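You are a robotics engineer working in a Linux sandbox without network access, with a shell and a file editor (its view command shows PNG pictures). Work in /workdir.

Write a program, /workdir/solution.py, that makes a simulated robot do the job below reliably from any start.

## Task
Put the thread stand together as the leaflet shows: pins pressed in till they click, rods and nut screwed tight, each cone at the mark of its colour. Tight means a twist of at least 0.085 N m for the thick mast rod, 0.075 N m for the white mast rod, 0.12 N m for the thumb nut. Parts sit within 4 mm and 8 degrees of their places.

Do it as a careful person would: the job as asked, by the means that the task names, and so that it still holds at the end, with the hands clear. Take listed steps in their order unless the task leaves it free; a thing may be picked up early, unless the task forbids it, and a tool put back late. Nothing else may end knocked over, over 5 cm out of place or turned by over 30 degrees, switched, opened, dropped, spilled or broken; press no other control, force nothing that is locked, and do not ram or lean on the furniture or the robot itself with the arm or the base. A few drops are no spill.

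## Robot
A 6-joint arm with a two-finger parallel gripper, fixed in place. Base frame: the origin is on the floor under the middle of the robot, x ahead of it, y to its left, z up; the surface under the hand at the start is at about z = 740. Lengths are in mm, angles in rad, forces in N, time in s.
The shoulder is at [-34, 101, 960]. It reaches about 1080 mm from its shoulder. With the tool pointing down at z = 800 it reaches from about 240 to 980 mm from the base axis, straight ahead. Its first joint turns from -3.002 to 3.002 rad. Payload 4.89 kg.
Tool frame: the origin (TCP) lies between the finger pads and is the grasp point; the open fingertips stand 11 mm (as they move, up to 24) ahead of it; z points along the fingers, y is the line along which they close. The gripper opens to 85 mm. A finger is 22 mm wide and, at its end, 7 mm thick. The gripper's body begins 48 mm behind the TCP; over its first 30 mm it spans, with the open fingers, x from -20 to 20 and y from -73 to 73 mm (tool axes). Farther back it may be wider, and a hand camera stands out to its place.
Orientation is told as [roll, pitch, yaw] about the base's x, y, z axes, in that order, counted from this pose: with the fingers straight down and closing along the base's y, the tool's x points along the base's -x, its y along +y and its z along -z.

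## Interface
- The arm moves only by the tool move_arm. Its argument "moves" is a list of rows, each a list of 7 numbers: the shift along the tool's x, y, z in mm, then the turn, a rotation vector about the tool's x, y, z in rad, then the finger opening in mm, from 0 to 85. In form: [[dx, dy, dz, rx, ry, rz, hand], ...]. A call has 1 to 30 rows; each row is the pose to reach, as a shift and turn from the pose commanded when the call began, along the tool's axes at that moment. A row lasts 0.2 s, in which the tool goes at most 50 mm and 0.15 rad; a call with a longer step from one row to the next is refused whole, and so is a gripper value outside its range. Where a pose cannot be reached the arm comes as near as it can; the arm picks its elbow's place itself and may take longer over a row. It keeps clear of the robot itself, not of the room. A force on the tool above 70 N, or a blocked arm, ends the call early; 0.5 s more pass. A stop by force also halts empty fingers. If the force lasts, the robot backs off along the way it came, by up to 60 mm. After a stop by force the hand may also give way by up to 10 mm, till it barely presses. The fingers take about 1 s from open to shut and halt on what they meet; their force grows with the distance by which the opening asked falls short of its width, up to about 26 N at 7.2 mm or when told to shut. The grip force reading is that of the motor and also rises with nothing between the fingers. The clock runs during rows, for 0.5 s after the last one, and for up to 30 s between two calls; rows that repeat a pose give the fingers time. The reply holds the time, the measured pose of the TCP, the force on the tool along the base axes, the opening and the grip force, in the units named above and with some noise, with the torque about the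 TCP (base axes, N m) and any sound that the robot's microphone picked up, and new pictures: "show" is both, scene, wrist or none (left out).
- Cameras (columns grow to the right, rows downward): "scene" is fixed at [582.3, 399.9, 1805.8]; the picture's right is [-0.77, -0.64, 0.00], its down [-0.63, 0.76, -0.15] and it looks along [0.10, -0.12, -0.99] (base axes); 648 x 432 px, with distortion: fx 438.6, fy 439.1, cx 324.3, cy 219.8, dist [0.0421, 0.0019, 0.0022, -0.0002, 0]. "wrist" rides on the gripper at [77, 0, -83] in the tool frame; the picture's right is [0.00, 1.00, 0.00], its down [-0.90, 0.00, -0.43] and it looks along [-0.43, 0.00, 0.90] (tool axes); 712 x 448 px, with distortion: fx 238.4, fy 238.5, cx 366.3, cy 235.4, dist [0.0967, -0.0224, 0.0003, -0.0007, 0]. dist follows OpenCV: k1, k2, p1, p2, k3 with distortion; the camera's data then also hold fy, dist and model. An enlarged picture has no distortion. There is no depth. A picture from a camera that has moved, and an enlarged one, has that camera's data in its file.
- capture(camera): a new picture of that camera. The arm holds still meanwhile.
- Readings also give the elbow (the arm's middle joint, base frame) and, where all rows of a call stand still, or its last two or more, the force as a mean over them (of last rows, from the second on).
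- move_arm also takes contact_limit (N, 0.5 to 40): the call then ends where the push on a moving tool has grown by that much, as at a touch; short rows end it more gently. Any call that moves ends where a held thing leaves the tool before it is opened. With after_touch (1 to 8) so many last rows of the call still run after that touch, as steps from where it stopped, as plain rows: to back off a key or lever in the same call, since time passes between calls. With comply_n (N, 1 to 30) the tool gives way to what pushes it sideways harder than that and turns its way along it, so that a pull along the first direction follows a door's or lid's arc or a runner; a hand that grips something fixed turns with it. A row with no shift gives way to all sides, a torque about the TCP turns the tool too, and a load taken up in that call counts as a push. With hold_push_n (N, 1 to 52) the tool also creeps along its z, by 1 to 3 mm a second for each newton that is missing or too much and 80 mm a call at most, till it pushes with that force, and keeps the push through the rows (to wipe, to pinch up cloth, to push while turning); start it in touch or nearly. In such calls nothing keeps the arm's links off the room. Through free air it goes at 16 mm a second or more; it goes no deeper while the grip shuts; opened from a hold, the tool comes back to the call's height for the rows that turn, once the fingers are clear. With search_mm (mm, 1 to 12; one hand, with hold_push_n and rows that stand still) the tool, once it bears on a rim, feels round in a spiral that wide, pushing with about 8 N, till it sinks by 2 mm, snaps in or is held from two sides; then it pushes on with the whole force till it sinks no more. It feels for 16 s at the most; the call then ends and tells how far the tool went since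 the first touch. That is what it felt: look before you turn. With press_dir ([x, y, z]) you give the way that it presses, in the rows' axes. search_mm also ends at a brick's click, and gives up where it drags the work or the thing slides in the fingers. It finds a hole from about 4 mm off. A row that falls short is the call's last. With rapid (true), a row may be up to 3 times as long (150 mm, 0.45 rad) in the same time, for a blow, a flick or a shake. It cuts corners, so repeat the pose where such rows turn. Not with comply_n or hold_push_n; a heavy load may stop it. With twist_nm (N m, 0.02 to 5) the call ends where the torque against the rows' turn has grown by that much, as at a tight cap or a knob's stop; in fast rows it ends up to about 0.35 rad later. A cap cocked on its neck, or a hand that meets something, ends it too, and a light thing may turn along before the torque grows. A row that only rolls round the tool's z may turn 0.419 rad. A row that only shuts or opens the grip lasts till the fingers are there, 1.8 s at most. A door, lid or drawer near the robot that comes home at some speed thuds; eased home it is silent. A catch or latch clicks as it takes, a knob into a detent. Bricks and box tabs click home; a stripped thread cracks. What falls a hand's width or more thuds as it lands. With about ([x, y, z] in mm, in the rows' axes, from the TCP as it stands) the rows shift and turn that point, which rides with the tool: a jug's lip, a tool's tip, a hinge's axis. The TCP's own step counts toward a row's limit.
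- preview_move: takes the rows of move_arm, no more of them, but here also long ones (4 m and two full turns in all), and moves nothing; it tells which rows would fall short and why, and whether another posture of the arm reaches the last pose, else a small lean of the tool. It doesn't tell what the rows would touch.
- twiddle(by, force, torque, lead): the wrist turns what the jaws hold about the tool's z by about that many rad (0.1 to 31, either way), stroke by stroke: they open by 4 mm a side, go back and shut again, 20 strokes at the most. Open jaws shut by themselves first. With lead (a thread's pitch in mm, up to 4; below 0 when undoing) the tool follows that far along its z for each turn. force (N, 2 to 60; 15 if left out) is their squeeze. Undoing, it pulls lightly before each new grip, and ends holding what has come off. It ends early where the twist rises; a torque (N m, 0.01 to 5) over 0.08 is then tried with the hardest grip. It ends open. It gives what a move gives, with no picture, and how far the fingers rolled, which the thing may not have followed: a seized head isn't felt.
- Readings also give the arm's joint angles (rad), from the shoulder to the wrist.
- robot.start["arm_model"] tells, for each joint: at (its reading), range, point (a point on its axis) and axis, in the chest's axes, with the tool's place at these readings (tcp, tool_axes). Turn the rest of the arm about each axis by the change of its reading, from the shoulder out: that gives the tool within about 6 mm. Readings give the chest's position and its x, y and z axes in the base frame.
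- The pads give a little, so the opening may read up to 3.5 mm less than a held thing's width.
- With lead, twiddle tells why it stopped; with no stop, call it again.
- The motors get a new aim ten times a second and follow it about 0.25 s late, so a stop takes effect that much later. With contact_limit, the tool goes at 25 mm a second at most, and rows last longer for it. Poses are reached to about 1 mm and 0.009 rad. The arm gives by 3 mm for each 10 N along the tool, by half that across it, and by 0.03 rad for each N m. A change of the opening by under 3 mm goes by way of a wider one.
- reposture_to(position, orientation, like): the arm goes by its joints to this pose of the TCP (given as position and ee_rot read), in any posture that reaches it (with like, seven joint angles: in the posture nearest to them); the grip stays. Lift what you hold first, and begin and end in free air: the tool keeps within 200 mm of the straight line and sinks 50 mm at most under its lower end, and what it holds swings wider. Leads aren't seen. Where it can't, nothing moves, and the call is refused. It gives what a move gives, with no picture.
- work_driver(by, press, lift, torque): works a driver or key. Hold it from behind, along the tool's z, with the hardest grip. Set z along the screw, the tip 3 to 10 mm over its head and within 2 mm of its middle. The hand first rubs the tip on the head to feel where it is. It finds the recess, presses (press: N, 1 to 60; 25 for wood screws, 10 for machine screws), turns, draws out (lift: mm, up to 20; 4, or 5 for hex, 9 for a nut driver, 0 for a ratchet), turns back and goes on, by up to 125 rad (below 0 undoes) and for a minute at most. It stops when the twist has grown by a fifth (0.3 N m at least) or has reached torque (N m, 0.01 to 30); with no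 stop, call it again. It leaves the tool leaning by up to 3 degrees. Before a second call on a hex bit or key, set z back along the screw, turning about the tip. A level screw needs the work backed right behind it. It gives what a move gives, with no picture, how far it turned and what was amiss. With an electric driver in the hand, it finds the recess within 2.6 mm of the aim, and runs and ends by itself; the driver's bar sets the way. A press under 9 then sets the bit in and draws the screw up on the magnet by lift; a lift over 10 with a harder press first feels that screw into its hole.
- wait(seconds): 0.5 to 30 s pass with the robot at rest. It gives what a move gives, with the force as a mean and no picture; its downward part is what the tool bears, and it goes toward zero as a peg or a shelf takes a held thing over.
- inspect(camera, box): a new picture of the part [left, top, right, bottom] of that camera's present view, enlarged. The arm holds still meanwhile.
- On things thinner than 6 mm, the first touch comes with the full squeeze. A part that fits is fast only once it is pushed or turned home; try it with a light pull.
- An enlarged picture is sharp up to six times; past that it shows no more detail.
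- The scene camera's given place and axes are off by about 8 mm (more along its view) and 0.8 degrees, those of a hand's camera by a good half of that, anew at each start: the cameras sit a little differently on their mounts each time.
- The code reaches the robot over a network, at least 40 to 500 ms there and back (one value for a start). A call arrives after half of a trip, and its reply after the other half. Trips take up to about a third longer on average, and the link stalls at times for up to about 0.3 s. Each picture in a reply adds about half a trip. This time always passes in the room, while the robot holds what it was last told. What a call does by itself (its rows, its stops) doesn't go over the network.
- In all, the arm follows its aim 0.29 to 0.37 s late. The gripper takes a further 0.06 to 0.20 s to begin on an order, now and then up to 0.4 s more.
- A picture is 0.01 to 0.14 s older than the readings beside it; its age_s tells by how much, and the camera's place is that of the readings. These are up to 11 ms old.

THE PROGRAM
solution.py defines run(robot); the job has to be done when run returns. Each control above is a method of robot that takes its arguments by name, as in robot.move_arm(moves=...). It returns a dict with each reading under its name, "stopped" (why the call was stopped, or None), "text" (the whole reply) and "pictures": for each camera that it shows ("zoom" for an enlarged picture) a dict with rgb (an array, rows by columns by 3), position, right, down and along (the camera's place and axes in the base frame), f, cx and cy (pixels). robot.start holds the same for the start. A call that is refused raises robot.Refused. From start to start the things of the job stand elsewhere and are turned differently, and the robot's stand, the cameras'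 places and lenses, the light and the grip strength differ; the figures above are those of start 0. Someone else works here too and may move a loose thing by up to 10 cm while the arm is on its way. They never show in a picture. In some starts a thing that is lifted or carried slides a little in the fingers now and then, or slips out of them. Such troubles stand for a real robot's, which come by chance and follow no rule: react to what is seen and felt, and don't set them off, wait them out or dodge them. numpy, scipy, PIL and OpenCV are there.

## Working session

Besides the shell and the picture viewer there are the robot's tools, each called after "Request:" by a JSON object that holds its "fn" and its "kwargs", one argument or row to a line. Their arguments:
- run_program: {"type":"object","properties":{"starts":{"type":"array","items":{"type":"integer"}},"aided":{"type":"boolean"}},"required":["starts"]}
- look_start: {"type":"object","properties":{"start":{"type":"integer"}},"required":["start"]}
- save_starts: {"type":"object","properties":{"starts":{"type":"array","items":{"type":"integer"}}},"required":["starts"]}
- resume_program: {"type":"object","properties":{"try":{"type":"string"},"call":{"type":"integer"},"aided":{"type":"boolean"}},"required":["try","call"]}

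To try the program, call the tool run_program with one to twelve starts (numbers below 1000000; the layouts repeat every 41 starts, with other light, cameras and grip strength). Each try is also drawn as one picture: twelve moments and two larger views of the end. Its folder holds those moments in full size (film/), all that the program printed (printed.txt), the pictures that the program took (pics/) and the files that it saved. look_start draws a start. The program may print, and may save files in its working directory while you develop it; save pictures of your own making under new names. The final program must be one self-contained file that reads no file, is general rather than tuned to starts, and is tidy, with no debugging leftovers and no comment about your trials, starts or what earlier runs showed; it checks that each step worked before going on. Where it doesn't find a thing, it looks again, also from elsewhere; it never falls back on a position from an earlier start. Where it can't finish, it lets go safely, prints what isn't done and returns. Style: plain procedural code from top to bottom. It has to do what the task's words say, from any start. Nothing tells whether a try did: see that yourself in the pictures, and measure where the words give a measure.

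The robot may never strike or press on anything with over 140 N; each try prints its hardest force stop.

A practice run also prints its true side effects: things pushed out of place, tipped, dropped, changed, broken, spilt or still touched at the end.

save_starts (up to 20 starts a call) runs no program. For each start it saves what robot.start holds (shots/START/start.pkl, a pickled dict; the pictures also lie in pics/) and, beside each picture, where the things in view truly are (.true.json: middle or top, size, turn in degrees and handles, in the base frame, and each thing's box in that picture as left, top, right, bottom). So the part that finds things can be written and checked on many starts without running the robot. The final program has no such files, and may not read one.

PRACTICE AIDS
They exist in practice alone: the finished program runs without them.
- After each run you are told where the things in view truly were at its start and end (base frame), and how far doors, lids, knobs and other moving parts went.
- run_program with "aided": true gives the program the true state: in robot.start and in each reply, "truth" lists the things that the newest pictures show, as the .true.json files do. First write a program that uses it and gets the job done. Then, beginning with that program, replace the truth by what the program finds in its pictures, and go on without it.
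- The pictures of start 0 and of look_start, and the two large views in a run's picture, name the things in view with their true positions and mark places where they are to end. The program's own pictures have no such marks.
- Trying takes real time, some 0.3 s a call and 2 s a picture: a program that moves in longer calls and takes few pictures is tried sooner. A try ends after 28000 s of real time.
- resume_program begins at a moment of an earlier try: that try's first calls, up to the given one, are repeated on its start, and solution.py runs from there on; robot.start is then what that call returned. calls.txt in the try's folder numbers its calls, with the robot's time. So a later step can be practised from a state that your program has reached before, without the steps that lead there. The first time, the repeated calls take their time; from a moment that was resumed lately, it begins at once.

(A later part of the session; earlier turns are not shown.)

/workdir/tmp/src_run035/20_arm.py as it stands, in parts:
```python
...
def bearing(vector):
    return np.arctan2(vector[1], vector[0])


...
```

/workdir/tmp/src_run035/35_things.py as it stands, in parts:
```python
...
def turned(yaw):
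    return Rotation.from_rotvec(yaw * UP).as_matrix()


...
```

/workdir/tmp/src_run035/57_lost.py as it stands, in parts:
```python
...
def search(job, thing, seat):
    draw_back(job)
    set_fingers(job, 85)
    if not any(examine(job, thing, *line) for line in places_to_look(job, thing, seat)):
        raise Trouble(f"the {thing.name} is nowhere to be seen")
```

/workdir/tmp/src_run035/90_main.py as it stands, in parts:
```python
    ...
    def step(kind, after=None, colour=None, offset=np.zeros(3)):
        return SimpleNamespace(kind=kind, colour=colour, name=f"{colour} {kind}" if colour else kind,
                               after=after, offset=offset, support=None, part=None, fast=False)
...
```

```bash
cd /workdir && python3 - <<'E'
import re
L=open('runs/035_start330/trace.txt').read().split('\n')
on=False; row=''
for l in L:
    m=re.match(r'\[(\d+)\]',l)
    if not m or not 923<=int(m[1])<=1350: continue
    t=re.search(r'Tz=(\S+) w=(\S+)',l)
    if '. move' in l: print(row); row=f"{m[1]} w={t[2]} F={re.search(r'F=(.*?) Tz',l)[1]} move {float(t[1])*100:.0f} |"
    elif t: row+=f" {float(t[1])*100:.0f}"
E
```

```text
 -3
924 w=45.4 F=[0.17, 0.0, 0.07] move -2 |
925 w=45.4 F=[0.1, 0.3, -0.5] move 4 | 0 2 0 1 1 3 0 2
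934 w=26.7 F=[-0.08, 0.04, 0.2] move 0 |
935 w=26.5 F=[0.3, 0.3, 0.9] move 8 |
936 w=26.1 F=[-0.2, 0.0, 0.1] move 2 |
937 w=25.2 F=[0.5, 0.5, 0.9] move 0 |
938 w=25.2 F=[0.1, 1.1, 0.2] move 16 | 5 6 6 3 0 -1
945 w=25.2 F=[0.3, 0.3, 0.8] move 16 | 5 4 6 1 0 2
952 w=25.2 F=[0.3, -1.8, -0.2] move 8 |
953 w=25.2 F=[-0.2, -0.7, -3.2] move 11 |
954 w=24.7 F=[-0.1, -1.0, -1.2] move 21 | 7 6 7 3 1 1
961 w=25.2 F=[-0.2, -0.4, -0.1] move 20 | 9 8 10 9 10 7
968 w=25.2 F=[0.3, 0.5, -0.5] move 19 | 14 8 9 8 7 10
975 w=25.2 F=[1.2, -0.6, 0.0] move 26 | 12 11 10 7 9 8
982 w=25.2 F=[-0.3, 1.8, 0.7] move 35 | 17 11 13 8 8 9
989 w=25.2 F=[-0.1, 1.7, 0.5] move 35 | 24 15 10 8 13 12
996 w=25.4 F=[-0.9, 1.7, 0.5] move 30 | 14 14 16 10 12 13
1003 w=25.4 F=[0.2, -0.5, -0.4] move 18 | 16 13 16 14 11 11
1010 w=25.9 F=[2.9, 0.1, 1.8] move 23 | 17 16 11 12 11 10
1017 w=25.9 F=[1.7, -0.5, -0.4] move 25 | 16 15 11 14 9 10
1024 w=26.4 F=[0.3, 0.3, -0.1] move 27 | 15 14 10 10 8 13
1031 w=26.4 F=[-0.3, -0.3, -0.3] move 20 | 15 13 14 9 7 9
1038 w=27.0 F=[0.4, -0.6, 0.2] move 20 | 16 13 9 9 11 9
1045 w=27.0 F=[-0.2, 0.2, 0.1] move 18 | 14 12 5 6 9 5
1052 w=27.0 F=[0.2, -0.3, -0.5] move 20 | 3 3 1 5 2 4
1059 w=27.0 F=[0.0, -0.1, 0.0] move 19 | 8 9 5 2 1 1
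1066 w=27.0 F=[-0.8, 0.3, -1.4] move 14 | 10 7 0 -4 -5 -5
1073 w=26.5 F=[0.2, 0.5, 0.3] move 3 |
1074 w=26.0 F=[0.1, 0.1, 0.4] move 2 |
1075 w=25.3 F=[0.3, -0.3, 0.2] move 2 |
1076 w=25.3 F=[-0.6, -0.4, 0.8] move 26 | 16 10 11 11 11 10
1083 w=25.7 F=[-1.5, 1.2, -0.3] move 32 | 19 13 16 13 11 18
1090 w=25.6 F=[0.1, 0.0, -0.2] move 31 | 20 12 16 11 12 15
1097 w=25.8 F=[0.4, 0.4, -2.3] move 28 | 19 11 11 11 12 15
1104 w=25.8 F=[0.7, 0.1, -0.2] move 25 | 17 10 11 17 9 12
1111 w=26.4 F=[0.3, 0.0, -0.1] move 31 | 16 15 12 17 15 16
1118 w=26.4 F=[0.0, 0.5, -0.1] move 26 | 19 14 13 10 10 13
1125 w=26.6 F=[-0.7, 0.4, -0.6] move 20 | 19 15 11 14 12 13
1132 w=46.0 F=[-0.17, 0.33, 0.28] move -1 |
1133 w=46.0 F=[-0.9, 0.2, 0.1] move -3 |
1134 w=46.0 F=[-0.12, -0.09, -0.23] move 1 |
1135 w=46.0 F=[-0.8, 0.5, 0.4] move -2 |
1137 w=45.5 F=[0.2, -0.4, -0.8] move -2 | 0
1139 w=46.0 F=[-0.18, -0.08, 0.11] move -1 |
1140 w=46.0 F=[-0.9, 0.6, 0.0] move -1 | 1 -2 -2 3 2 2 -2 3
1149 w=26.3 F=[-0.01, -0.19, -0.07] move 1 |
1150 w=26.1 F=[-0.5, 0.6, -0.1] move 2 |
1151 w=25.1 F=[-0.3, -2.3, 0.0] move -6 |
1152 w=25.1 F=[0.3, -1.1, -1.5] move 7 |
1153 w=25.1 F=[0.4, 1.4, -1.7] move 37 | 20 13 7 10 14 9
1160 w=25.5 F=[0.4, -0.2, -0.5] move 32 | 21 20 17 12 14 15
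1167 w=26.1 F=[0.2, -0.2, -0.7] move 33 | 18 14 15 13 13 11
1174 w=26.1 F=[-0.9, -0.2, 0.1] move 27 | 16 18 13 14 10 12
1181 w=26.4 F=[0.5, 0.2, -0.1] move 26 | 17 15 14 16 11 9
1188 w=26.4 F=[-0.6, -0.3, 1.9] move 22 | 16 16 17 13 11 9
1195 w=26.8 F=[-0.5, 0.6, -0.1] move 24 | 19 14 9 10 8 8
1202 w=26.8 F=[0.3, -0.5, 0.4] move 23 | 17 12 12 10 8 7
1209 w=26.8 F=[-0.3, 0.0, 0.6] move 18 | 15 14 14 12 10 10
1216 w=26.8 F=[0.3, -1.0, 1.0] move 20 | 13 9 9 2 3 0
1223 w=26.8 F=[-0.6, -0.3, 0.3] move 17 | 12 9 4 2 -1 0
1230 w=26.8 F=[-0.9, 0.5, -0.2] move 15 | 8 5 -1 -4 -4 -4
1237 w=26.2 F=[0.2, 0.3, 0.2] move 6 |
1238 w=26.2 F=[0.6, 0.2, 0.1] move 6 |
1239 w=25.7 F=[-0.9, 0.1, 1.2] move 1 |
1240 w=25.2 F=[-0.7, 0.2, 0.7] move 25 | 16 13 15 9 9 4
1247 w=25.1 F=[-0.1, -0.3, 0.7] move 39 | 24 17 17 13 15 12
1254 w=25.9 F=[0.2, 0.0, 0.2] move 35 | 23 21 15 15 14 16
1261 w=25.9 F=[-0.1, 2.0, 0.5] move 31 | 22 15 15 15 14 13
1268 w=26.0 F=[-0.1, 0.9, 0.8] move 30 | 20 18 19 12 12 12
1275 w=26.5 F=[-0.8, 0.2, 0.1] move 17 | 15 15 13 15 13 16
1282 w=26.5 F=[0.4, -0.7, 0.4] move 26 | 15 14 17 13 11 14
1289 w=26.7 F=[0.2, -0.5, -0.7] move 24 | 17 15 12 14 16 12
1296 w=26.7 F=[0.5, -0.1, 0.7] move 24 | 21 14 13 13 10 12
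1303 w=26.7 F=[-0.4, -0.6, 0.1] move 19 | 16 17 12 10 12 10
1310 w=26.7 F=[0.0, 0.0, 0.6] move 21 | 10 13 12 11 10 6
1317 w=26.7 F=[-0.4, -0.2, 0.0] move 15 | 12 7 8 7 8 5
1324 w=26.7 F=[-0.4, 0.3, 1.6] move 13 | 4 1 4 1 4 1
1331 w=26.7 F=[-0.4, -0.1, 0.5] move 9 |
1332 w=26.4 F=[-0.1, -0.6, 0.0] move 6 |
1333 w=26.3 F=[0.8, -0.7, -0.2] move 1 |
1334 w=25.2 F=[0.5, 0.2, -0.3] move 1 |
1335 w=25.2 F=[-0.6, -0.1, 2.1] move 34 | 19 14 11 13 15 12
1342 w=25.8 F=[-0.7, -0.5, 1.5] move 37 | 22 21 20 16 13 16
1349 w=46.9 F=[0.04, 0.27, 0.2] move 1 |
```

```bash
cd /workdir && ls && cat build.sh && wc -l src/*.py && ls dev && cat dev/only_start.py
```

```text
__pycache__
build.sh
dev
mont.py
pic.py
pics
runs
shots
solution.py
src
start0
summ.py
tmp
tr.sh
#!/bin/sh
cd /workdir && cat src/*.py "$@" > solution.py && python3 -m py_compile solution.py && wc -l solution.py
    15 src/10_head.py
   176 src/20_arm.py
    35 src/25_shape.py
   144 src/30_camera.py
   275 src/35_things.py
    33 src/40_calibrate.py
   231 src/45_find.py
   162 src/50_clear.py
   180 src/55_look.py
   170 src/57_lost.py
   277 src/60_pick.py
   291 src/70_fit.py
    84 src/90_main.py
  2073 total
cal0.py
collect1.py
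collect2.py
drawhand.py
dropdbg.py
dropper.py
drops.py
drops_lib.py
dropsim.py
dv.py
e1.py
e10.py
e11.py
e12.py
e2.py
e3.py
e4.py
e5.py
e6.py
e7.py
e8.py
e9.py
grips.py
lib0.py
lint.py
mkdata.py
mklay.py
only_start.py
placer.py
plansim.py
room.py
shifter.py
t_27.py
t_cal.py
t_cg.py
t_cg2.py
t_col.py
t_cred.py
t_cred2.py
t_far.py
t_fin.py
t_fing.py
t_fore.py
t_g1.py
t_g2.py
t_g3.py
t_g4.py
t_g5.py
t_g6.py
t_g7.py
t_hand.py
t_lost.py
t_ov.py
t_parts.py
t_pinend.py
t_prof.py
t_r2.py
t_rad.py
t_ring.py
t_ring2.py
t_ring3.py
t_ring4.py
t_ring5.py
t_solid.py
t_spots.py
t_spots2.py
t_stand.py
t_stand2.py
t_stand3.py
t_start.py
t_sur.py
t_trav.py
tight.py
trace.py


def far_parts(job):
    print('seen',sum(t.place!='unseen' for t in job.things),len(job.things),job.base.foot); raise Trouble('enough')
```

```bash
cd /workdir && cat src/70_fit.py src/90_main.py
```

```text
# ---------------------------------------------------------------- fitting the parts

# Heights of a part's foot over the foot of its support: where they first meet, where it rests when
# lowered, and where it ends.
SEATS = {"thick rod": (28, 23, 16), "pin": (16, 13, 5), "holder": (70, 11, 11), "cone": (70, 11.5, 11.5),
         "white rod": (97, 92.5, 85), "ring": (96, 76, 76), "nut": (96, 94, 88)}
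# The least twist that counts as tight, and the twist aimed for.
TWISTS = {"thick rod": (0.085, 0.19), "white rod": (0.075, 0.18), "nut": (0.12, 0.19)}
TWIST_MARGIN = 0.035
# Where to feel for the hole, ahead of and beside the place seen.
NUDGES = 1.5 * np.array([(0, 0), (1, 0), (-1, 0), (0, 1), (0, -1), (2, 0), (-2, 0), (1, 1), (-1, -1),
                         (-1, 1), (1, -1), (3, 0), (-3, 0)])
HOVER = 50.0


def seat_point(step, height):
    return step.support.foot + step.support.axes @ [*step.offset[:2], height]


def spoke_error(job, ring):
    """How far the ring has to turn for its spokes to pass between the cones."""
    return wrap(bearing(job.base.axes[:, 0]) + np.pi / 3 - bearing(ring.axes[:, 0]), 2 * np.pi / 3)


def choose_seating(job, step):
    """The poses over the part's place and in it, or None where the hand has no room there."""
    rim, _, end = SEATS[step.kind]
    middle = natural_yaw(step.support.foot) + (1.2 if step.kind in TWISTS else 0.0)
    yaws = natural_yaw(step.support.foot) + YAWS
    if step.kind == "ring":
        yaws = middle + wrap(job.pose[3] + spoke_error(job, job.held) + THIRDS - middle)
    options = [(0.8 * abs(yaw - middle),
                [holding_pose(job, seat_point(step, height), yaw) for height in (rim + HOVER, end)]) for yaw in yaws]
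    return roomiest(job, options, hand_balls(job.grip_width + 14), known_things(job, job.held, job.base, step.support))


def locate_rim(job, step):
    """Where the held part's foot has to meet its support, as the hand camera sees it from here."""
    rim = SEATS[step.kind][0]
    if step.support is job.base:
        return seat_point(step, rim)
    support = copy(step.support)
    quality = fit_things(take_hand_picture(job, corners_of(support, 3)), [support],
                         level_freedoms(3.5)[:2] + lean_freedoms(0.015), known_things(job, step.support),
                         seat_point(step, rim), spacing=1.0)
    return point_on(support if quality > SURE_MATCH else step.support, rim)


def touch_down(job, point, yaw, reach):
    """Lower the held part's foot on a point, and at most so far past it. Returns how far past it is then."""
    over = holding_pose(job, point + 4 * UP, yaw)
    if job.pose[2] < over[2] + 10:
        go(job, np.array([*job.pose[:2], max(over[2], job.pose[2] + 3), *job.pose[3:]]), step=4.0)
        over[2] = job.pose[2]
        go(job, over, step=4.0)
    elif move(job, over, step=5.0, contact_limit=4):
        return point[2] - job.held.foot[2]
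    move(job, holding_pose(job, point - reach * UP, yaw), step=1.0, contact_limit=3)
    return point[2] - job.held.foot[2]


def slide_down(job, step):
    """Lower the held part along its support till it rests. Returns whether that is where it belongs."""
    rest = seat_point(step, SEATS[step.kind][1])[2]
    for _ in range(10):
        give_way(job, (1, 1, 0))
        start = job.tcp[2]
        if not move(job, shifted(job.pose, (rest - 1.5 - job.held.foot[2]) * UP), step=2.0, contact_limit=6):
            break
        if start - job.tcp[2] < 0.8 and job.held.foot[2] < rest + 4:
            break
    give_way(job)
    return job.held.foot[2] < rest + 8


def holds_against_pull(job):
    """Whether the held part stays where it is when it is pulled lightly."""
    give_way(job)
    level = job.tcp[2]
    for _ in range(14):
        go(job, shifted(job.pose, UP), step=1.0, settle=3)
        if job.tcp[2] > level + 2.5:
            return False
        if job.reply["mean force"][2] < -4.5:
            break
    give_way(job)
    return True


def press_held_pin(job, step):
    """Press the pin in by the grip on it. Returns whether it holds."""
    give_way(job, (1, 1, 0))
    job.sounds = ""
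    travel_left = job.held.foot[2] - seat_point(step, SEATS["pin"][2])[2]
    go(job, shifted(job.pose, -(travel_left + 5) * UP), step=0.8, settle=3)
    holds = holds_against_pull(job)
    step.fast = holds and "snap" in job.sounds
    return holds


def press_with_fingertips(job, step):
    """Press a pin that stands in its socket till it is home."""
    set_fingers(job, 0)
    home = seat_point(step, SEATS["pin"][2] + step.part.shape.height) + fingertip_lead(0) * UP
    options = [(abs(yaw), [hand_pose(home + height * UP, natural_yaw(home) + yaw) for height in (40, 0)])
               for yaw in YAWS]
    path = roomiest(job, options, hand_balls(0), known_things(job, step.part))
    if path is None:
        raise Trouble("there is no room to press the pin")
    travel(job, path[0])
    move(job, shifted(path[1], -9 * UP), step=1.5, contact_limit=22)
    left = job.tcp[2] - home[2]
    go_gently(job, path[0])
    if abs(left) > 2:
        raise Trouble("the pin does not go home")


def start_thread(job, step):
    """Give the held part its first half turn on the stud. Returns whether the thread has caught."""
    others = [thing for thing in known_things(job, job.held, job.base, step.support) if thing.kind != "ring"]
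    for _ in range(4):
        give_way(job, (1, 1, 0))
        foot = job.pose[:3] + tool_axes(job.pose) @ job.grip_foot
        stroke = [holding_pose(job, foot - 0.3 * angle * UP, job.pose[3] - angle) for angle in (0.3, 0.6, 0.9)]
        gaps = path_gaps(job, [job.pose, *stroke], hand_balls(job.grip_width + 14), others)
        if gaps is None or gaps.min() < 2 * TIGHT:
            break
        go(job, *stroke, step=8.0)
    return holds_against_pull(job)


def gauge_grip(job, point, yaw):
    """Touch the held part down beside its hole; that tells how far it stands out of the fingers.
    Returns whether the picture agrees."""
    aside = max(6.0, 0.6 * job.held.shape.slices[0, 2]) * heading(yaw + np.pi / 2)
    shortfall = touch_down(job, point + aside, yaw, 14)
    job.grip_foot += shortfall * job.grip_axes[:, 2]
    go(job, shifted(job.pose, 4 * UP), step=2.0)
    go_gently(job, holding_pose(job, point + (12 if abs(shortfall) < 1 else HOVER) * UP, yaw))
    return abs(shortfall) < 1 or measure_grip(job, slides=())


def follow_chamfer(job, level):
    """Press the held part lightly on the hole's edge and yield to it, till its foot is below the level."""
    for _ in range(6):
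        if job.held.foot[2] < level:
            break
        go(job, shifted(job.pose, (mean_force(job) - 5 * UP) * 0.25), step=0.8)


def feel_into_place(job, step):
    """Lower the held part where its place was seen, then round about, till it goes in. Returns whether it did."""
    rim, rest, _ = SEATS[step.kind]
    point = locate_rim(job, step)
    yaw = job.pose[3] + (spoke_error(job, job.held) if step.kind == "ring" else 0.0)
    if step.kind != "cone" and not gauge_grip(job, point, yaw):
        return False
    finish = press_held_pin if step.kind == "pin" else start_thread if step.kind in TWISTS else slide_down
    inside = min(0.7 * (rim - rest), 8)
    for nudge in NUDGES:
        depth = touch_down(job, point + turned(yaw) @ [*nudge, 0], yaw, inside + 7)
        if depth < -2.5:
            job.grip_foot += max(depth, -20) * job.grip_axes[:, 2]
            return False
        if depth > 0.5:
            follow_chamfer(job, point[2] - inside)
        if job.held.foot[2] < point[2] - inside:
            return finish(job, step)
    return False


def seat_part(job, step):
    """Bring the held part to its place on the stand and leave it there."""
    thing = job.held
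    rim, rest, end = SEATS[step.kind]
    for _ in range(3):
        path = choose_seating(job, step)
        if path is None or abs(path[0][4]) > (0.25 if step.kind in TWISTS else 0.8):
            break
        travel(job, path[0])
        locate_stand(job)
        if measure_grip(job) and feel_into_place(job, step):
            thing.foot = seat_point(step, end if step.fast else rest)
            thing.axes = turned(bearing(thing.axes[:, 0]))
            return let_go(job, "seated")
        if move(job, shifted(job.pose, (seat_point(step, rim + HOVER) - thing.foot)[2] * UP), step=5.0,
                contact_limit=9) and thing.foot[2] < seat_point(step, rim)[2]:
            give_way(job)
            let_go(job, "unseen")
            raise Trouble(f"the {thing.name} sticks")
    put_on_table(job)
    raise Trouble(f"the {thing.name} has to be gripped anew")


def mean_twist(job, readings):
    twists = []
    for _ in range(readings):
        mean_force(job, 0.5)
        twists.append(job.reply["ft_torque"][2])
    return np.mean(twists)


def come_over(job, thing, yaw):
    """Put the open fingers round a part that is on the stand, centred on it."""
    height, _, opening = GRIPS[thing.kind]
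    set_fingers(job, opening)
    pose = hand_pose(point_on(thing, height + PAD_LEAD), yaw)
    travel(job, lifted(pose, moving_balls(job), height_span(thing)[1] + 16))
    confirm(job, take_hand_picture(job, corners_of(thing)), [thing], level_freedoms(4))
    straddle(job, thing, hand_pose(point_on(thing, height + PAD_LEAD), yaw))


def screw_tight(job, step):
    """Run the part down its thread, then turn on in small steps till the measured twist reaches
    its target or, where the pads slip before that, has been well over the least several times.
    The hand yields to the force on it, so that it does not lift or drag the stand."""
    thing, (least, target) = step.part, TWISTS[step.kind]
    come_over(job, thing, natural_yaw(thing.foot) + 1.2)
    for _ in range(6):
        note_reply(job, job.robot.twiddle(by=25, force=25, torque=0.08, lead=1.0))
        adopt_measured_pose(job)
        job.opening = job.width
        if job.reply["stopped"]:
            break
    thing.foot = np.array([*thing.foot[:2], seat_point(step, SEATS[step.kind][2])[2]])
    set_fingers(job, GRIPS[thing.kind][2])
    pose = hand_pose(point_on(thing, GRIPS[thing.kind][0] + PAD_LEAD), natural_yaw(thing.foot) + 1.0)
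    go(job, pose, step=8.0)
    slack = mean_twist(job, 8)
    set_fingers(job, 0)
    twists, start = [0.0] * 5, job.pose[3]
    while twists[-1] < target and sorted(twists)[-5] < least + TWIST_MARGIN and start - job.pose[3] < 2.0:
        give, turn = 0.5 * ARM_GIVE * job.reply["wrist_force"], np.clip((target - twists[-1]) * 0.6, 0.04, 0.07)
        go(job, job.pose + [*give, -turn, 0], step=8.0)
        twists.append((mean_twist(job, 6) if job.reply["ft_torque"][2] > least else 0.0) - slack)
    set_fingers(job, GRIPS[thing.kind][2])
    rise_from(job, thing)
    if twists[-1] < target and np.mean(sorted(twists)[-3:]) < least + TWIST_MARGIN / 2:
        raise Trouble(f"the {thing.name} does not get tight")


def is_in_place(job, step):
    thing = step.part
    return (np.linalg.norm(thing.foot - seat_point(step, SEATS[step.kind][2])) < 3.5 and thing.axes[2, 2] > 0.995
            and (step.kind != "ring" or abs(spoke_error(job, thing)) < 0.1))


def shows_in_place(job, step):
    thing = step.part
    thing.foot = seat_point(step, SEATS[step.kind][2])
    passes = [lean_freedoms(0.1) if step.kind == "pin" else loose_freedoms(thing, 4)]
    if step.kind == "ring":
        passes += [level_freedoms(3, 0.25)[::-1], level_freedoms(2, 0.03)]
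    return confirm(job, take_hand_picture(job, corners_of(thing)), [thing], *passes) and is_in_place(job, step)


def check_seated(job, step):
    """Make sure that the part sits in its place; after screwing, and in doubt, the base is measured first."""
    if step.kind in TWISTS or not shows_in_place(job, step):
        look_over_stand(job)
        if not shows_in_place(job, step):
            step.part.place = "unseen"
            raise Trouble(f"the {step.name} does not show in its place")
    if step.kind == "ring" and abs(spoke_error(job, step.part)) > 0.05:
        step.part.place = "loose"
        raise Trouble("the ring sits turned")


def do_step(job, step):
    """Take a step on from wherever its part is now."""
    if job.held not in (None, step.part):
        put_on_table(job)
    if step.part.place == "unseen":
        search(job, step.part, seat_point(step, 0))
        if is_in_place(job, step):
            step.part.place = "done" if step.fast or step.kind not in (*TWISTS, "pin") else "seated"
    if step.part.place == "loose":
        step.fast = False
        pick_up(job, step.part)
    if step.part.place == "held":
        seat_part(job, step)
    if step.part.place == "seated":
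        if not step.fast and step.kind == "pin":
            press_with_fingertips(job, step)
        elif not step.fast and step.kind in TWISTS:
            screw_tight(job, step)
        step.fast = True
        check_seated(job, step)
    step.part.place = "done"


# ---------------------------------------------------------------- the job

def leaflet_steps():
    """The steps in their order. Each part goes on the part of an earlier step, or on the base."""
    def step(kind, after=None, colour=None, offset=np.zeros(3)):
        return SimpleNamespace(kind=kind, colour=colour, name=f"{colour} {kind}" if colour else kind,
                               after=after, offset=offset, support=None, part=None, fast=False)
    thick_rod = step("thick rod")
    pins = [step("pin", offset=SOCKET_RADIUS * heading(angle)) for angle in THIRDS]
    white_rod = step("white rod", thick_rod)
    return [thick_rod, *pins, *(step("holder", pin) for pin in pins),
            *(step("cone", pin, colour) for pin, colour in zip(pins, COLOURS)),
            white_rod, step("ring", white_rod), step("nut", white_rod)]


def next_step(job, steps):
    """The next step, with its part and its support. Of parts of one kind, the nearest goes first."""
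    waiting = [step for step in steps if step.part is None]
    choices = [(step, thing) for step in waiting for thing in job.things
               if step.kind == waiting[0].kind and thing.name == step.name and thing.place in ("loose", "unseen")]
    step, part = min(choices, key=lambda pair: (pair[1].place == "unseen", np.linalg.norm(pair[1].foot - SHOULDER)))
    step.part, step.support = part, step.after.part if step.after else job.base
    return step


def start_job(robot, steps):
    job = SimpleNamespace(robot=robot, sounds="", opening=85.0, held=None, table=TABLE_HEIGHT, barriers=[],
                          mount=np.zeros(6), scene_mount=np.zeros(6), hand_wood=None)
    note_reply(job, robot.start)
    adopt_measured_pose(job)
    job.trust = 12
    job.hand_picture, job.hand_picture_tcp, job.hand_picture_axes = robot.start["pictures"]["wrist"], job.tcp, job.axes
    job.things = [Thing(kind, job.tcp, colour=colour, place="unseen") for kind, colour in
                  [("base", None), ("rack", None), *((step.kind, step.colour) for step in steps)]]
    job.base, job.rack = job.things[:2]
    job.parking = parking_pose(job)
    return job


def persist(job, tries, action, *arguments):
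    """Do an action, and begin it anew from what is then seen if it does not work out."""
    for remaining in reversed(range(tries)):
        try:
            return action(job, *arguments)
        except (Trouble, job.robot.Refused) as trouble:
            if not remaining:
                raise Trouble(trouble) from None
            print(f"Trying again: {trouble}.")


def check_stand(job, steps):
    """Make sure that the cones, the ring and the nut still sit in their places."""
    set_fingers(job, 85)
    look_over_stand(job)
    for step in steps:
        if step.kind in ("cone", "ring", "nut") and not shows_in_place(job, step):
            raise Trouble(f"the {step.name} does not show in its place")


def withdraw(job):
    """Put down what the hand holds and take the hand clear of the work."""
    if job.held:
        put_on_table(job)
    draw_back(job)


def run(robot):
    steps = leaflet_steps()
    job = start_job(robot, steps)
    try:
        persist(job, 3, get_bearings)
        for thing in far_parts(job):
            persist(job, 8, bring_nearer, thing)
        for _ in steps:
            persist(job, 10, do_step, next_step(job, steps))
        persist(job, 2, check_stand, steps)
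        print("The thread stand is assembled.")
    except Trouble as trouble:
        undone = [step.name for step in steps if step.part is None or step.part.place != "done"]
        print(f"Stopped: {trouble}. Not done: {', '.join(undone) or 'the last check'}.")
    try:
        persist(job, 3, withdraw)
    except Trouble as trouble:
        print(f"The hand could not be taken clear: {trouble}.")
```

```bash
cd /workdir && cat > dev/ringbias.py <<'EOF'


_seat_part0, _spoke_error0, _biased = seat_part, spoke_error, []


def seat_part(job, step):
    global spoke_error
    if step.kind != "ring" or _biased:
        return _seat_part0(job, step)
    spoke_error = lambda job, ring: _spoke_error0(job, ring) + 0.085
    try:
        result = _seat_part0(job, step)
    finally:
        spoke_error = _spoke_error0
    _biased.append(1)
    ring = step.part
    print("NOTE biased ring seated, error", spoke_error(job, ring))
    ring.axes = turned(bearing(ring.axes[:, 0]) + spoke_error(job, ring))
    return result
EOF
./build.sh dev/trace.py dev/ringbias.py && cat dev/trace.py
```

```text
2192 solution.py


# ======== development tracing
import time as _time, pickle as _pickle, traceback as _tb
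np.set_printoptions(precision=1, suppress=True, linewidth=200)
_LOG=open('trace.txt','w'); _S={'n':0,'depth':0,'truth':None,'job':None,'pic':0}
def _log(*a):
    _LOG.write(f"[{_S['n']}] "+'  '*_S['depth']+' '.join(str(x) for x in a)+'\n'); _LOG.flush()
_KIND={'thread stand base':'base','cone holder':'holder','thread guide ring':'ring','spool pin':'pin','thick mast rod':'thick rod','white mast rod':'white rod','thumb nut':'nut','pin block':'rack'}
def _name(t): return _KIND.get(t['name'],t['name'].replace('thread ',''))
def _true(th):
    if not _S['truth']: return ''
    mid=point_on(th,th.shape.height/2)
    c=[(np.linalg.norm(np.array(t['centre'])-mid),i) for i,t in enumerate(_S['truth']) if _name(t)==th.name]
    if not c: return 'true:-'
    t=_S['truth'][min(c)[1]]
    return f"true-est={np.array(t['centre'])-mid} ttilt={t.get('tilt')} tyaw={t.get('yaw')}"
def _fmt(x):
    if isinstance(x,Thing): return f"<{x.name} {x.place} {x.foot} lean{np.degrees(np.arccos(np.clip(x.axes[2,2],-1,1))):.1f}>"
    if isinstance(x,np.ndarray) and x.shape==(5,): return f"{x[:3]}/{x[3]:.2f}/{x[4]:.2f}"
    if isinstance(x,(list,tuple)): return '['+' '.join(_fmt(y) for y in x[:5])+']'
    if isinstance(x,SimpleNamespace): return getattr(x,'name','')
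    if isinstance(x,float): return f"{x:.3f}"
    return str(x)[:60]
class _Robot:
    def __init__(s,r): s.r=r; s.start=r.start; s.Refused=r.Refused
    def __getattr__(s,k):
        f=getattr(s.r,k)
        def g(**kw):
            _S['n']+=1; r=f(**kw)
            if r.get('pictures'):
                _S['pic']+=1
                if 'truth' in r: _S['truth']=r['truth']
            else:
                std=('time_s','position','ee_rot','wrist_force','ft_torque','gripper_width','grasp_force','joint angles','elbow','chest','joints allow','stopped','mean force')
                extra=[l[:110] for l in r['text'].split('\n') if not l.startswith(std)]
                o={a:b for a,b in kw.items() if a!='moves'}
                _log(f". {k[:4]} {len(kw.get('moves',[]))} {o or ''} t={r['time_s']} p={r['position']} F={r.get('mean force',r['wrist_force'])} Tz={r['ft_torque'][2]} w={r['gripper_width']} {str(r['stopped'] or '')[:110]} {extra or ''}")
            return r
        return g
def _wrap(name):
    f=globals()[name]
    def g(*a,**k):
        _log('>',name,*[_fmt(x) for x in a[1:]]); _S['depth']+=1; t=_time.time()
        try: r=f(*a,**k)
        except Trouble as e:
            _S['depth']-=1; _log('!',name,e)
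            if 'slipped out' in str(e) and not hasattr(e,'seen'):
                e.seen=1; job=a[0]; job.robot.wait(seconds=3); job.robot.capture(camera='wrist'); w=_S['truth'] or []; job.robot.capture(camera='scene')
                _log('DROP',str(e),'tcp',job.tcp,'base',job.base.foot,{(t['name'],*t['centre'],t.get('tilt')) for t in w+(_S['truth'] or []) if _name(t) in str(e)})
            raise
        _S['depth']-=1
        if r is not None or _time.time()-t>20: _log('<',name,_fmt(r),f"{_time.time()-t:.0f}s")
        return r
    globals()[name]=g
for _n in 'get_bearings calibrate_hand_camera search refresh travel grasp_or_make_room pick_up let_go put_on_table choose_seating touch_down slide_down feel_into_place holds_against_pull press_held_pin start_thread come_over screw_tight seat_part check_seated do_step locate_stand mean_twist press_with_fingertips gauge_grip follow_chamfer examine new_spots check_stand bring_nearer far_parts push_clear'.split():
    if _n in globals(): _wrap(_n)
_confirm,_fit_things,_note_sighting=confirm,fit_things,note_sighting
def fit_things(*a,**k):
    q=_fit_things(*a,**k); _S['q']=q; return q
def confirm(job,view,things,*a,**k):
    f0=things[0].foot.copy(); ok=_confirm(job,view,things,*a,**k)
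    _log('confirm' if ok else 'UNCONFIRMED','pic',_S['pic'],_fmt(things[0]),f"q={_S['q']:.2f} moved={things[0].foot-f0}",_true(things[0]))
    return ok
def note_sighting(job,seen):
    if any(t.name==seen.name and t.place=='unseen' for t in job.things): _log('SIGHTED',_fmt(seen),_true(seen))
    _note_sighting(job,seen)
_measure_grip,_fit_held,_locate_rim=measure_grip,fit_held,locate_rim
def fit_held(view,thing,slide):
    r=_fit_held(view,thing,slide)
    if slide is None: _S['view']=view; _S['fits']=[]
    _S['fits'].append(round(r[0],2)); return r
def measure_grip(job,**k):
    th=job.held; before=copy(th); ok=_measure_grip(job,**k); view=_S['view']
    c=sorted([t for t in _S['truth'] or [] if _name(t)==th.name],key=lambda t:np.linalg.norm(np.array(t['centre'])-middle_of(th)))
    _log('INHAND' if ok else 'INHAND-UNSEEN','pic',_S['pic'],th.name,'q0',_S['fits'][0],'q',max(_S['fits']),'moved',(middle_of(th)-middle_of(before))@job.axes,'lean %.1f'%np.degrees(np.arccos(min(1,th.axes[2,2]))),
         *(('true-est',(np.array(c[0]['centre'])-middle_of(th))@job.axes,'tilt',c[0]['tilt']) if c else ()))
    _pickle.dump(dict(pic=view.given,whole={'f':view.native_focal},mount=job.mount,hand=view.hand,thing=vars(before),truth=c[:1],others=[vars(t) for t in known_things(job,th)]),open(f"grip{_S['pic']:03d}.pkl",'wb'))
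    return ok
def locate_rim(job,step):
    p=_locate_rim(job,step)
    if step.support is not job.base: _log('RIM pic',_S['pic'],f"q={_S['q']:.2f}",'seen-model',p-seat_point(step,SEATS[step.kind][0]),'model',_true(step.support))
    return p
_run=run
def run(robot):
    try: _run(_Robot(robot))
    except Exception: _log(_tb.format_exc()); raise

_best_posture,_new_spots2,_examine2=best_posture,new_spots,examine
def best_posture(views,thing,others,places):
    q,t=_best_posture(views,thing,others,places); _S['views']=views
    _pickle.dump(dict(views=[(v.given,v.hand) for v in views],mount=_S['job'].mount,wood=_S['job'].hand_wood,whole={'f':views[0].native_focal},things=[vars(o) for o in others],places=list(places),thing=vars(t),truth=_S['truth']),open(f"exam{_S['pic']:03d}.pkl",'wb'))
    _log('POSTURE pic',_S['pic'],f"q={q:.2f}",_fmt(t),len(places),_true(t)); return q,t
def examine(job,thing,spot,slope):
    _S['job']=job; ok=_examine2(job,thing,spot,slope)
    _log('NOTE',f"found(lean{np.degrees(np.arccos(np.clip(thing.axes[2,2],-1,1))):.0f} {_true(thing).split('tyaw')[0]})" if ok else 'no'); return ok
def new_spots(job,view):
    r=_new_spots2(job,view); im=view.rgb[...,::-1].copy()
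    for p in r: cv2.circle(im,np.int32(project(view,p)).tolist(),25,(0,255,255),1)
    cv2.imwrite(f"spots{_S['pic']:03d}.png",im); _log('NOTE',len(r),'spots'); return r
```

Request:
{"fn": "run_program", "kwargs": {
  "starts": [949,330]
}}

```text
start 949: the program ran to its end; ended at 1775 s after 822 calls; force stops 0; side effects: none; picture: runs/040_start949/film.png
truly, at the start (base frame, mm): thread stand base middle [188.0, -456.0, 754.0], turned 46.0 degrees; cone holder middle [481.0, -681.0, 758.0], turned 165.0 degrees; red thread cone middle [383.0, -767.0, 782.0], turned -87.0 degrees; cone holder middle [451.0, -832.0, 758.0], turned -41.0 degrees; green thread cone middle [256.0, -772.0, 782.0], turned 144.0 degrees; cone holder middle [302.0, -634.0, 758.0], turned -29.0 degrees; blue thread cone middle [492.0, -549.0, 782.0], turned 126.0 degrees; thread guide ring middle [-22.0, -562.0, 746.0], turned -50.0 degrees; spool pin middle [106.0, -665.0, 780.0], turned 146.0 degrees; spool pin middle [81.0, -702.0, 780.0], turned 146.0 degrees; spool pin middle [56.0, -740.0, 780.0], turned 146.0 degrees; thick mast rod middle [25.0, -785.0, 793.0], turned 146.0 degrees; white mast rod middle [-6.0, -831.0, 793.0], turned 146.0 degrees; thumb nut middle [-67.0, -743.0, 748.0], turned -113.0 degrees; pink kit box right front ear middle [-194.0, -520.0, 741.0], turned to -0.0 degrees (shut 90.0, open 0.0); pink kit box right side middle [-295.0, -504.0, 741.0], turned to -0.0 degrees (shut 90.0, open 0.0)
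truly, at the end (base frame, mm): thread stand base middle [188.0, -456.0, 754.0], turned 46.0 degrees; red thread cone middle [176.0, -507.0, 798.0], turned -103.0 degrees; green thread cone middle [239.0, -443.0, 798.0], turned 96.0 degrees; cone holder middle [176.0, -506.0, 774.0], turned -40.0 degrees; blue thread cone middle [152.0, -421.0, 798.0], turned 113.0 degrees; thread guide ring middle [188.0, -456.0, 923.0], turned 75.0 degrees; thick mast rod middle [188.0, -456.0, 805.0], turned -132.0 degrees; white mast rod middle [188.0, -456.0, 890.0], turned -131.0 degrees; thumb nut middle [188.0, -456.0, 937.0], turned -118.0 degrees
truly, parts that move: pink kit box right front ear turns from 90 (shut) to 0 (open) degrees: -0 at the start, -0 to -0 on the way, -0 at the end; pink kit box right side turns from 90 (shut) to 0 (open) degrees: -0 at the start, -0 to -0 on the way, -0 at the end; pink kit box inner wall turns from 90 (shut) to 0 (open) degrees: 0 at the start, 0 to 0 on the way, 0 at the end; pink kit box left front ear turns from 90 (shut) to 0 (open) degrees: -0 at the start, -0 to -0 on the way, -0 at the end; pink kit box wall top turns from 90 (shut) to 0 (open) degrees: -0 at the start, -0 to -0 on the way, -0 at the end; pink kit box front wall turns from 90 (shut) to 0 (open) degrees: -0 at the start, -0 to -0 on the way, -0 at the end; pink kit box left side turns from 90 (shut) to 0 (open) degrees: -0 at the start, -0 to -0 on the way, -0 at the end
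NOTE biased ring seated, error -0.08680816614278686
Trying again: the ring sits turned.
Trying again: the nut slipped out of the fingers.
The thread stand is assembled.

start 330: the program ran to its end; ended at 2326 s after 1097 calls; force stops 0; side effects: none; picture: runs/040_start330/film.png
truly, at the start (base frame, mm): thread stand base middle [318.0, 638.0, 754.0], turned -66.0 degrees; cone holder middle [183.0, 464.0, 758.0], turned -93.0 degrees; red thread cone middle [284.0, 981.0, 782.0], turned -65.0 degrees; cone holder middle [91.0, 709.0, 758.0], turned 18.0 degrees; green thread cone middle [236.0, 879.0, 782.0], turned -3.0 degrees; cone holder middle [93.0, 568.0, 758.0], turned -110.0 degrees; blue thread cone middle [108.0, 820.0, 782.0], turned -4.0 degrees; thread guide ring middle [286.0, 305.0, 746.0], turned 114.0 degrees; spool pin middle [353.0, 473.0, 780.0], turned -54.0 degrees; spool pin middle [389.0, 500.0, 780.0], turned -54.0 degrees; spool pin middle [425.0, 526.0, 780.0], turned -54.0 degrees; thick mast rod middle [470.0, 559.0, 793.0], turned -54.0 degrees; white mast rod middle [514.0, 591.0, 793.0], turned -54.0 degrees; thumb nut middle [610.0, 455.0, 748.0], turned -146.0 degrees; pin block middle [433.0, 532.0, 750.0], turned -54.0 degrees
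truly, at the end (base frame, mm): thread stand base middle [362.0, 691.0, 754.0], turned -67.0 degrees; cone holder middle [321.0, 722.0, 774.0], turned -47.0 degrees; red thread cone middle [321.0, 722.0, 798.0], turned -133.0 degrees; green thread cone middle [354.0, 640.0, 798.0], turned -19.0 degrees; blue thread cone middle [410.0, 712.0, 798.0], turned -27.0 degrees; thread guide ring middle [362.0, 691.0, 923.0], turned -158.0 degrees; spool pin middle [320.0, 722.0, 780.0], turned 5.0 degrees; thick mast rod middle [362.0, 691.0, 805.0], turned 29.0 degrees; white mast rod middle [362.0, 691.0, 890.0], turned 29.0 degrees; thumb nut middle [362.0, 691.0, 937.0], turned -105.0 degrees; pin block middle [433.0, 533.0, 750.0], turned -54.0 degrees; pink kit box right front ear middle [505.0, 230.0, 741.0], turned to -0.0 degrees (shut 90.0, open 0.0); pink kit box inner wall middle [555.0, 331.0, 741.0], turned to 0.0 degrees (shut 90.0, open 0.0)
truly, parts that move: pink kit box right side turns from 90 (shut) to 0 (open) degrees: -0 at the start, -0 to -0 on the way, -0 at the end; pink kit box right front ear turns from 90 (shut) to 0 (open) degrees: -0 at the start, -0 to -0 on the way, -0 at the end; pink kit box inner wall turns from 90 (shut) to 0 (open) degrees: 0 at the start, 0 to 0 on the way, 0 at the end; pink kit box wall top turns from 90 (shut) to 0 (open) degrees: -0 at the start, -0 to -0 on the way, -0 at the end; pink kit box left front ear turns from 90 (shut) to 0 (open) degrees: -0 at the start, -0 to -0 on the way, -0 at the end; pink kit box front wall turns from 90 (shut) to 0 (open) degrees: -0 at the start, -0 to -0 on the way, -0 at the end
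Trying again: the base had to be found anew.
NOTE biased ring seated, error -0.08366316577473198
Trying again: the ring sits turned.
The thread stand is assembled.
```

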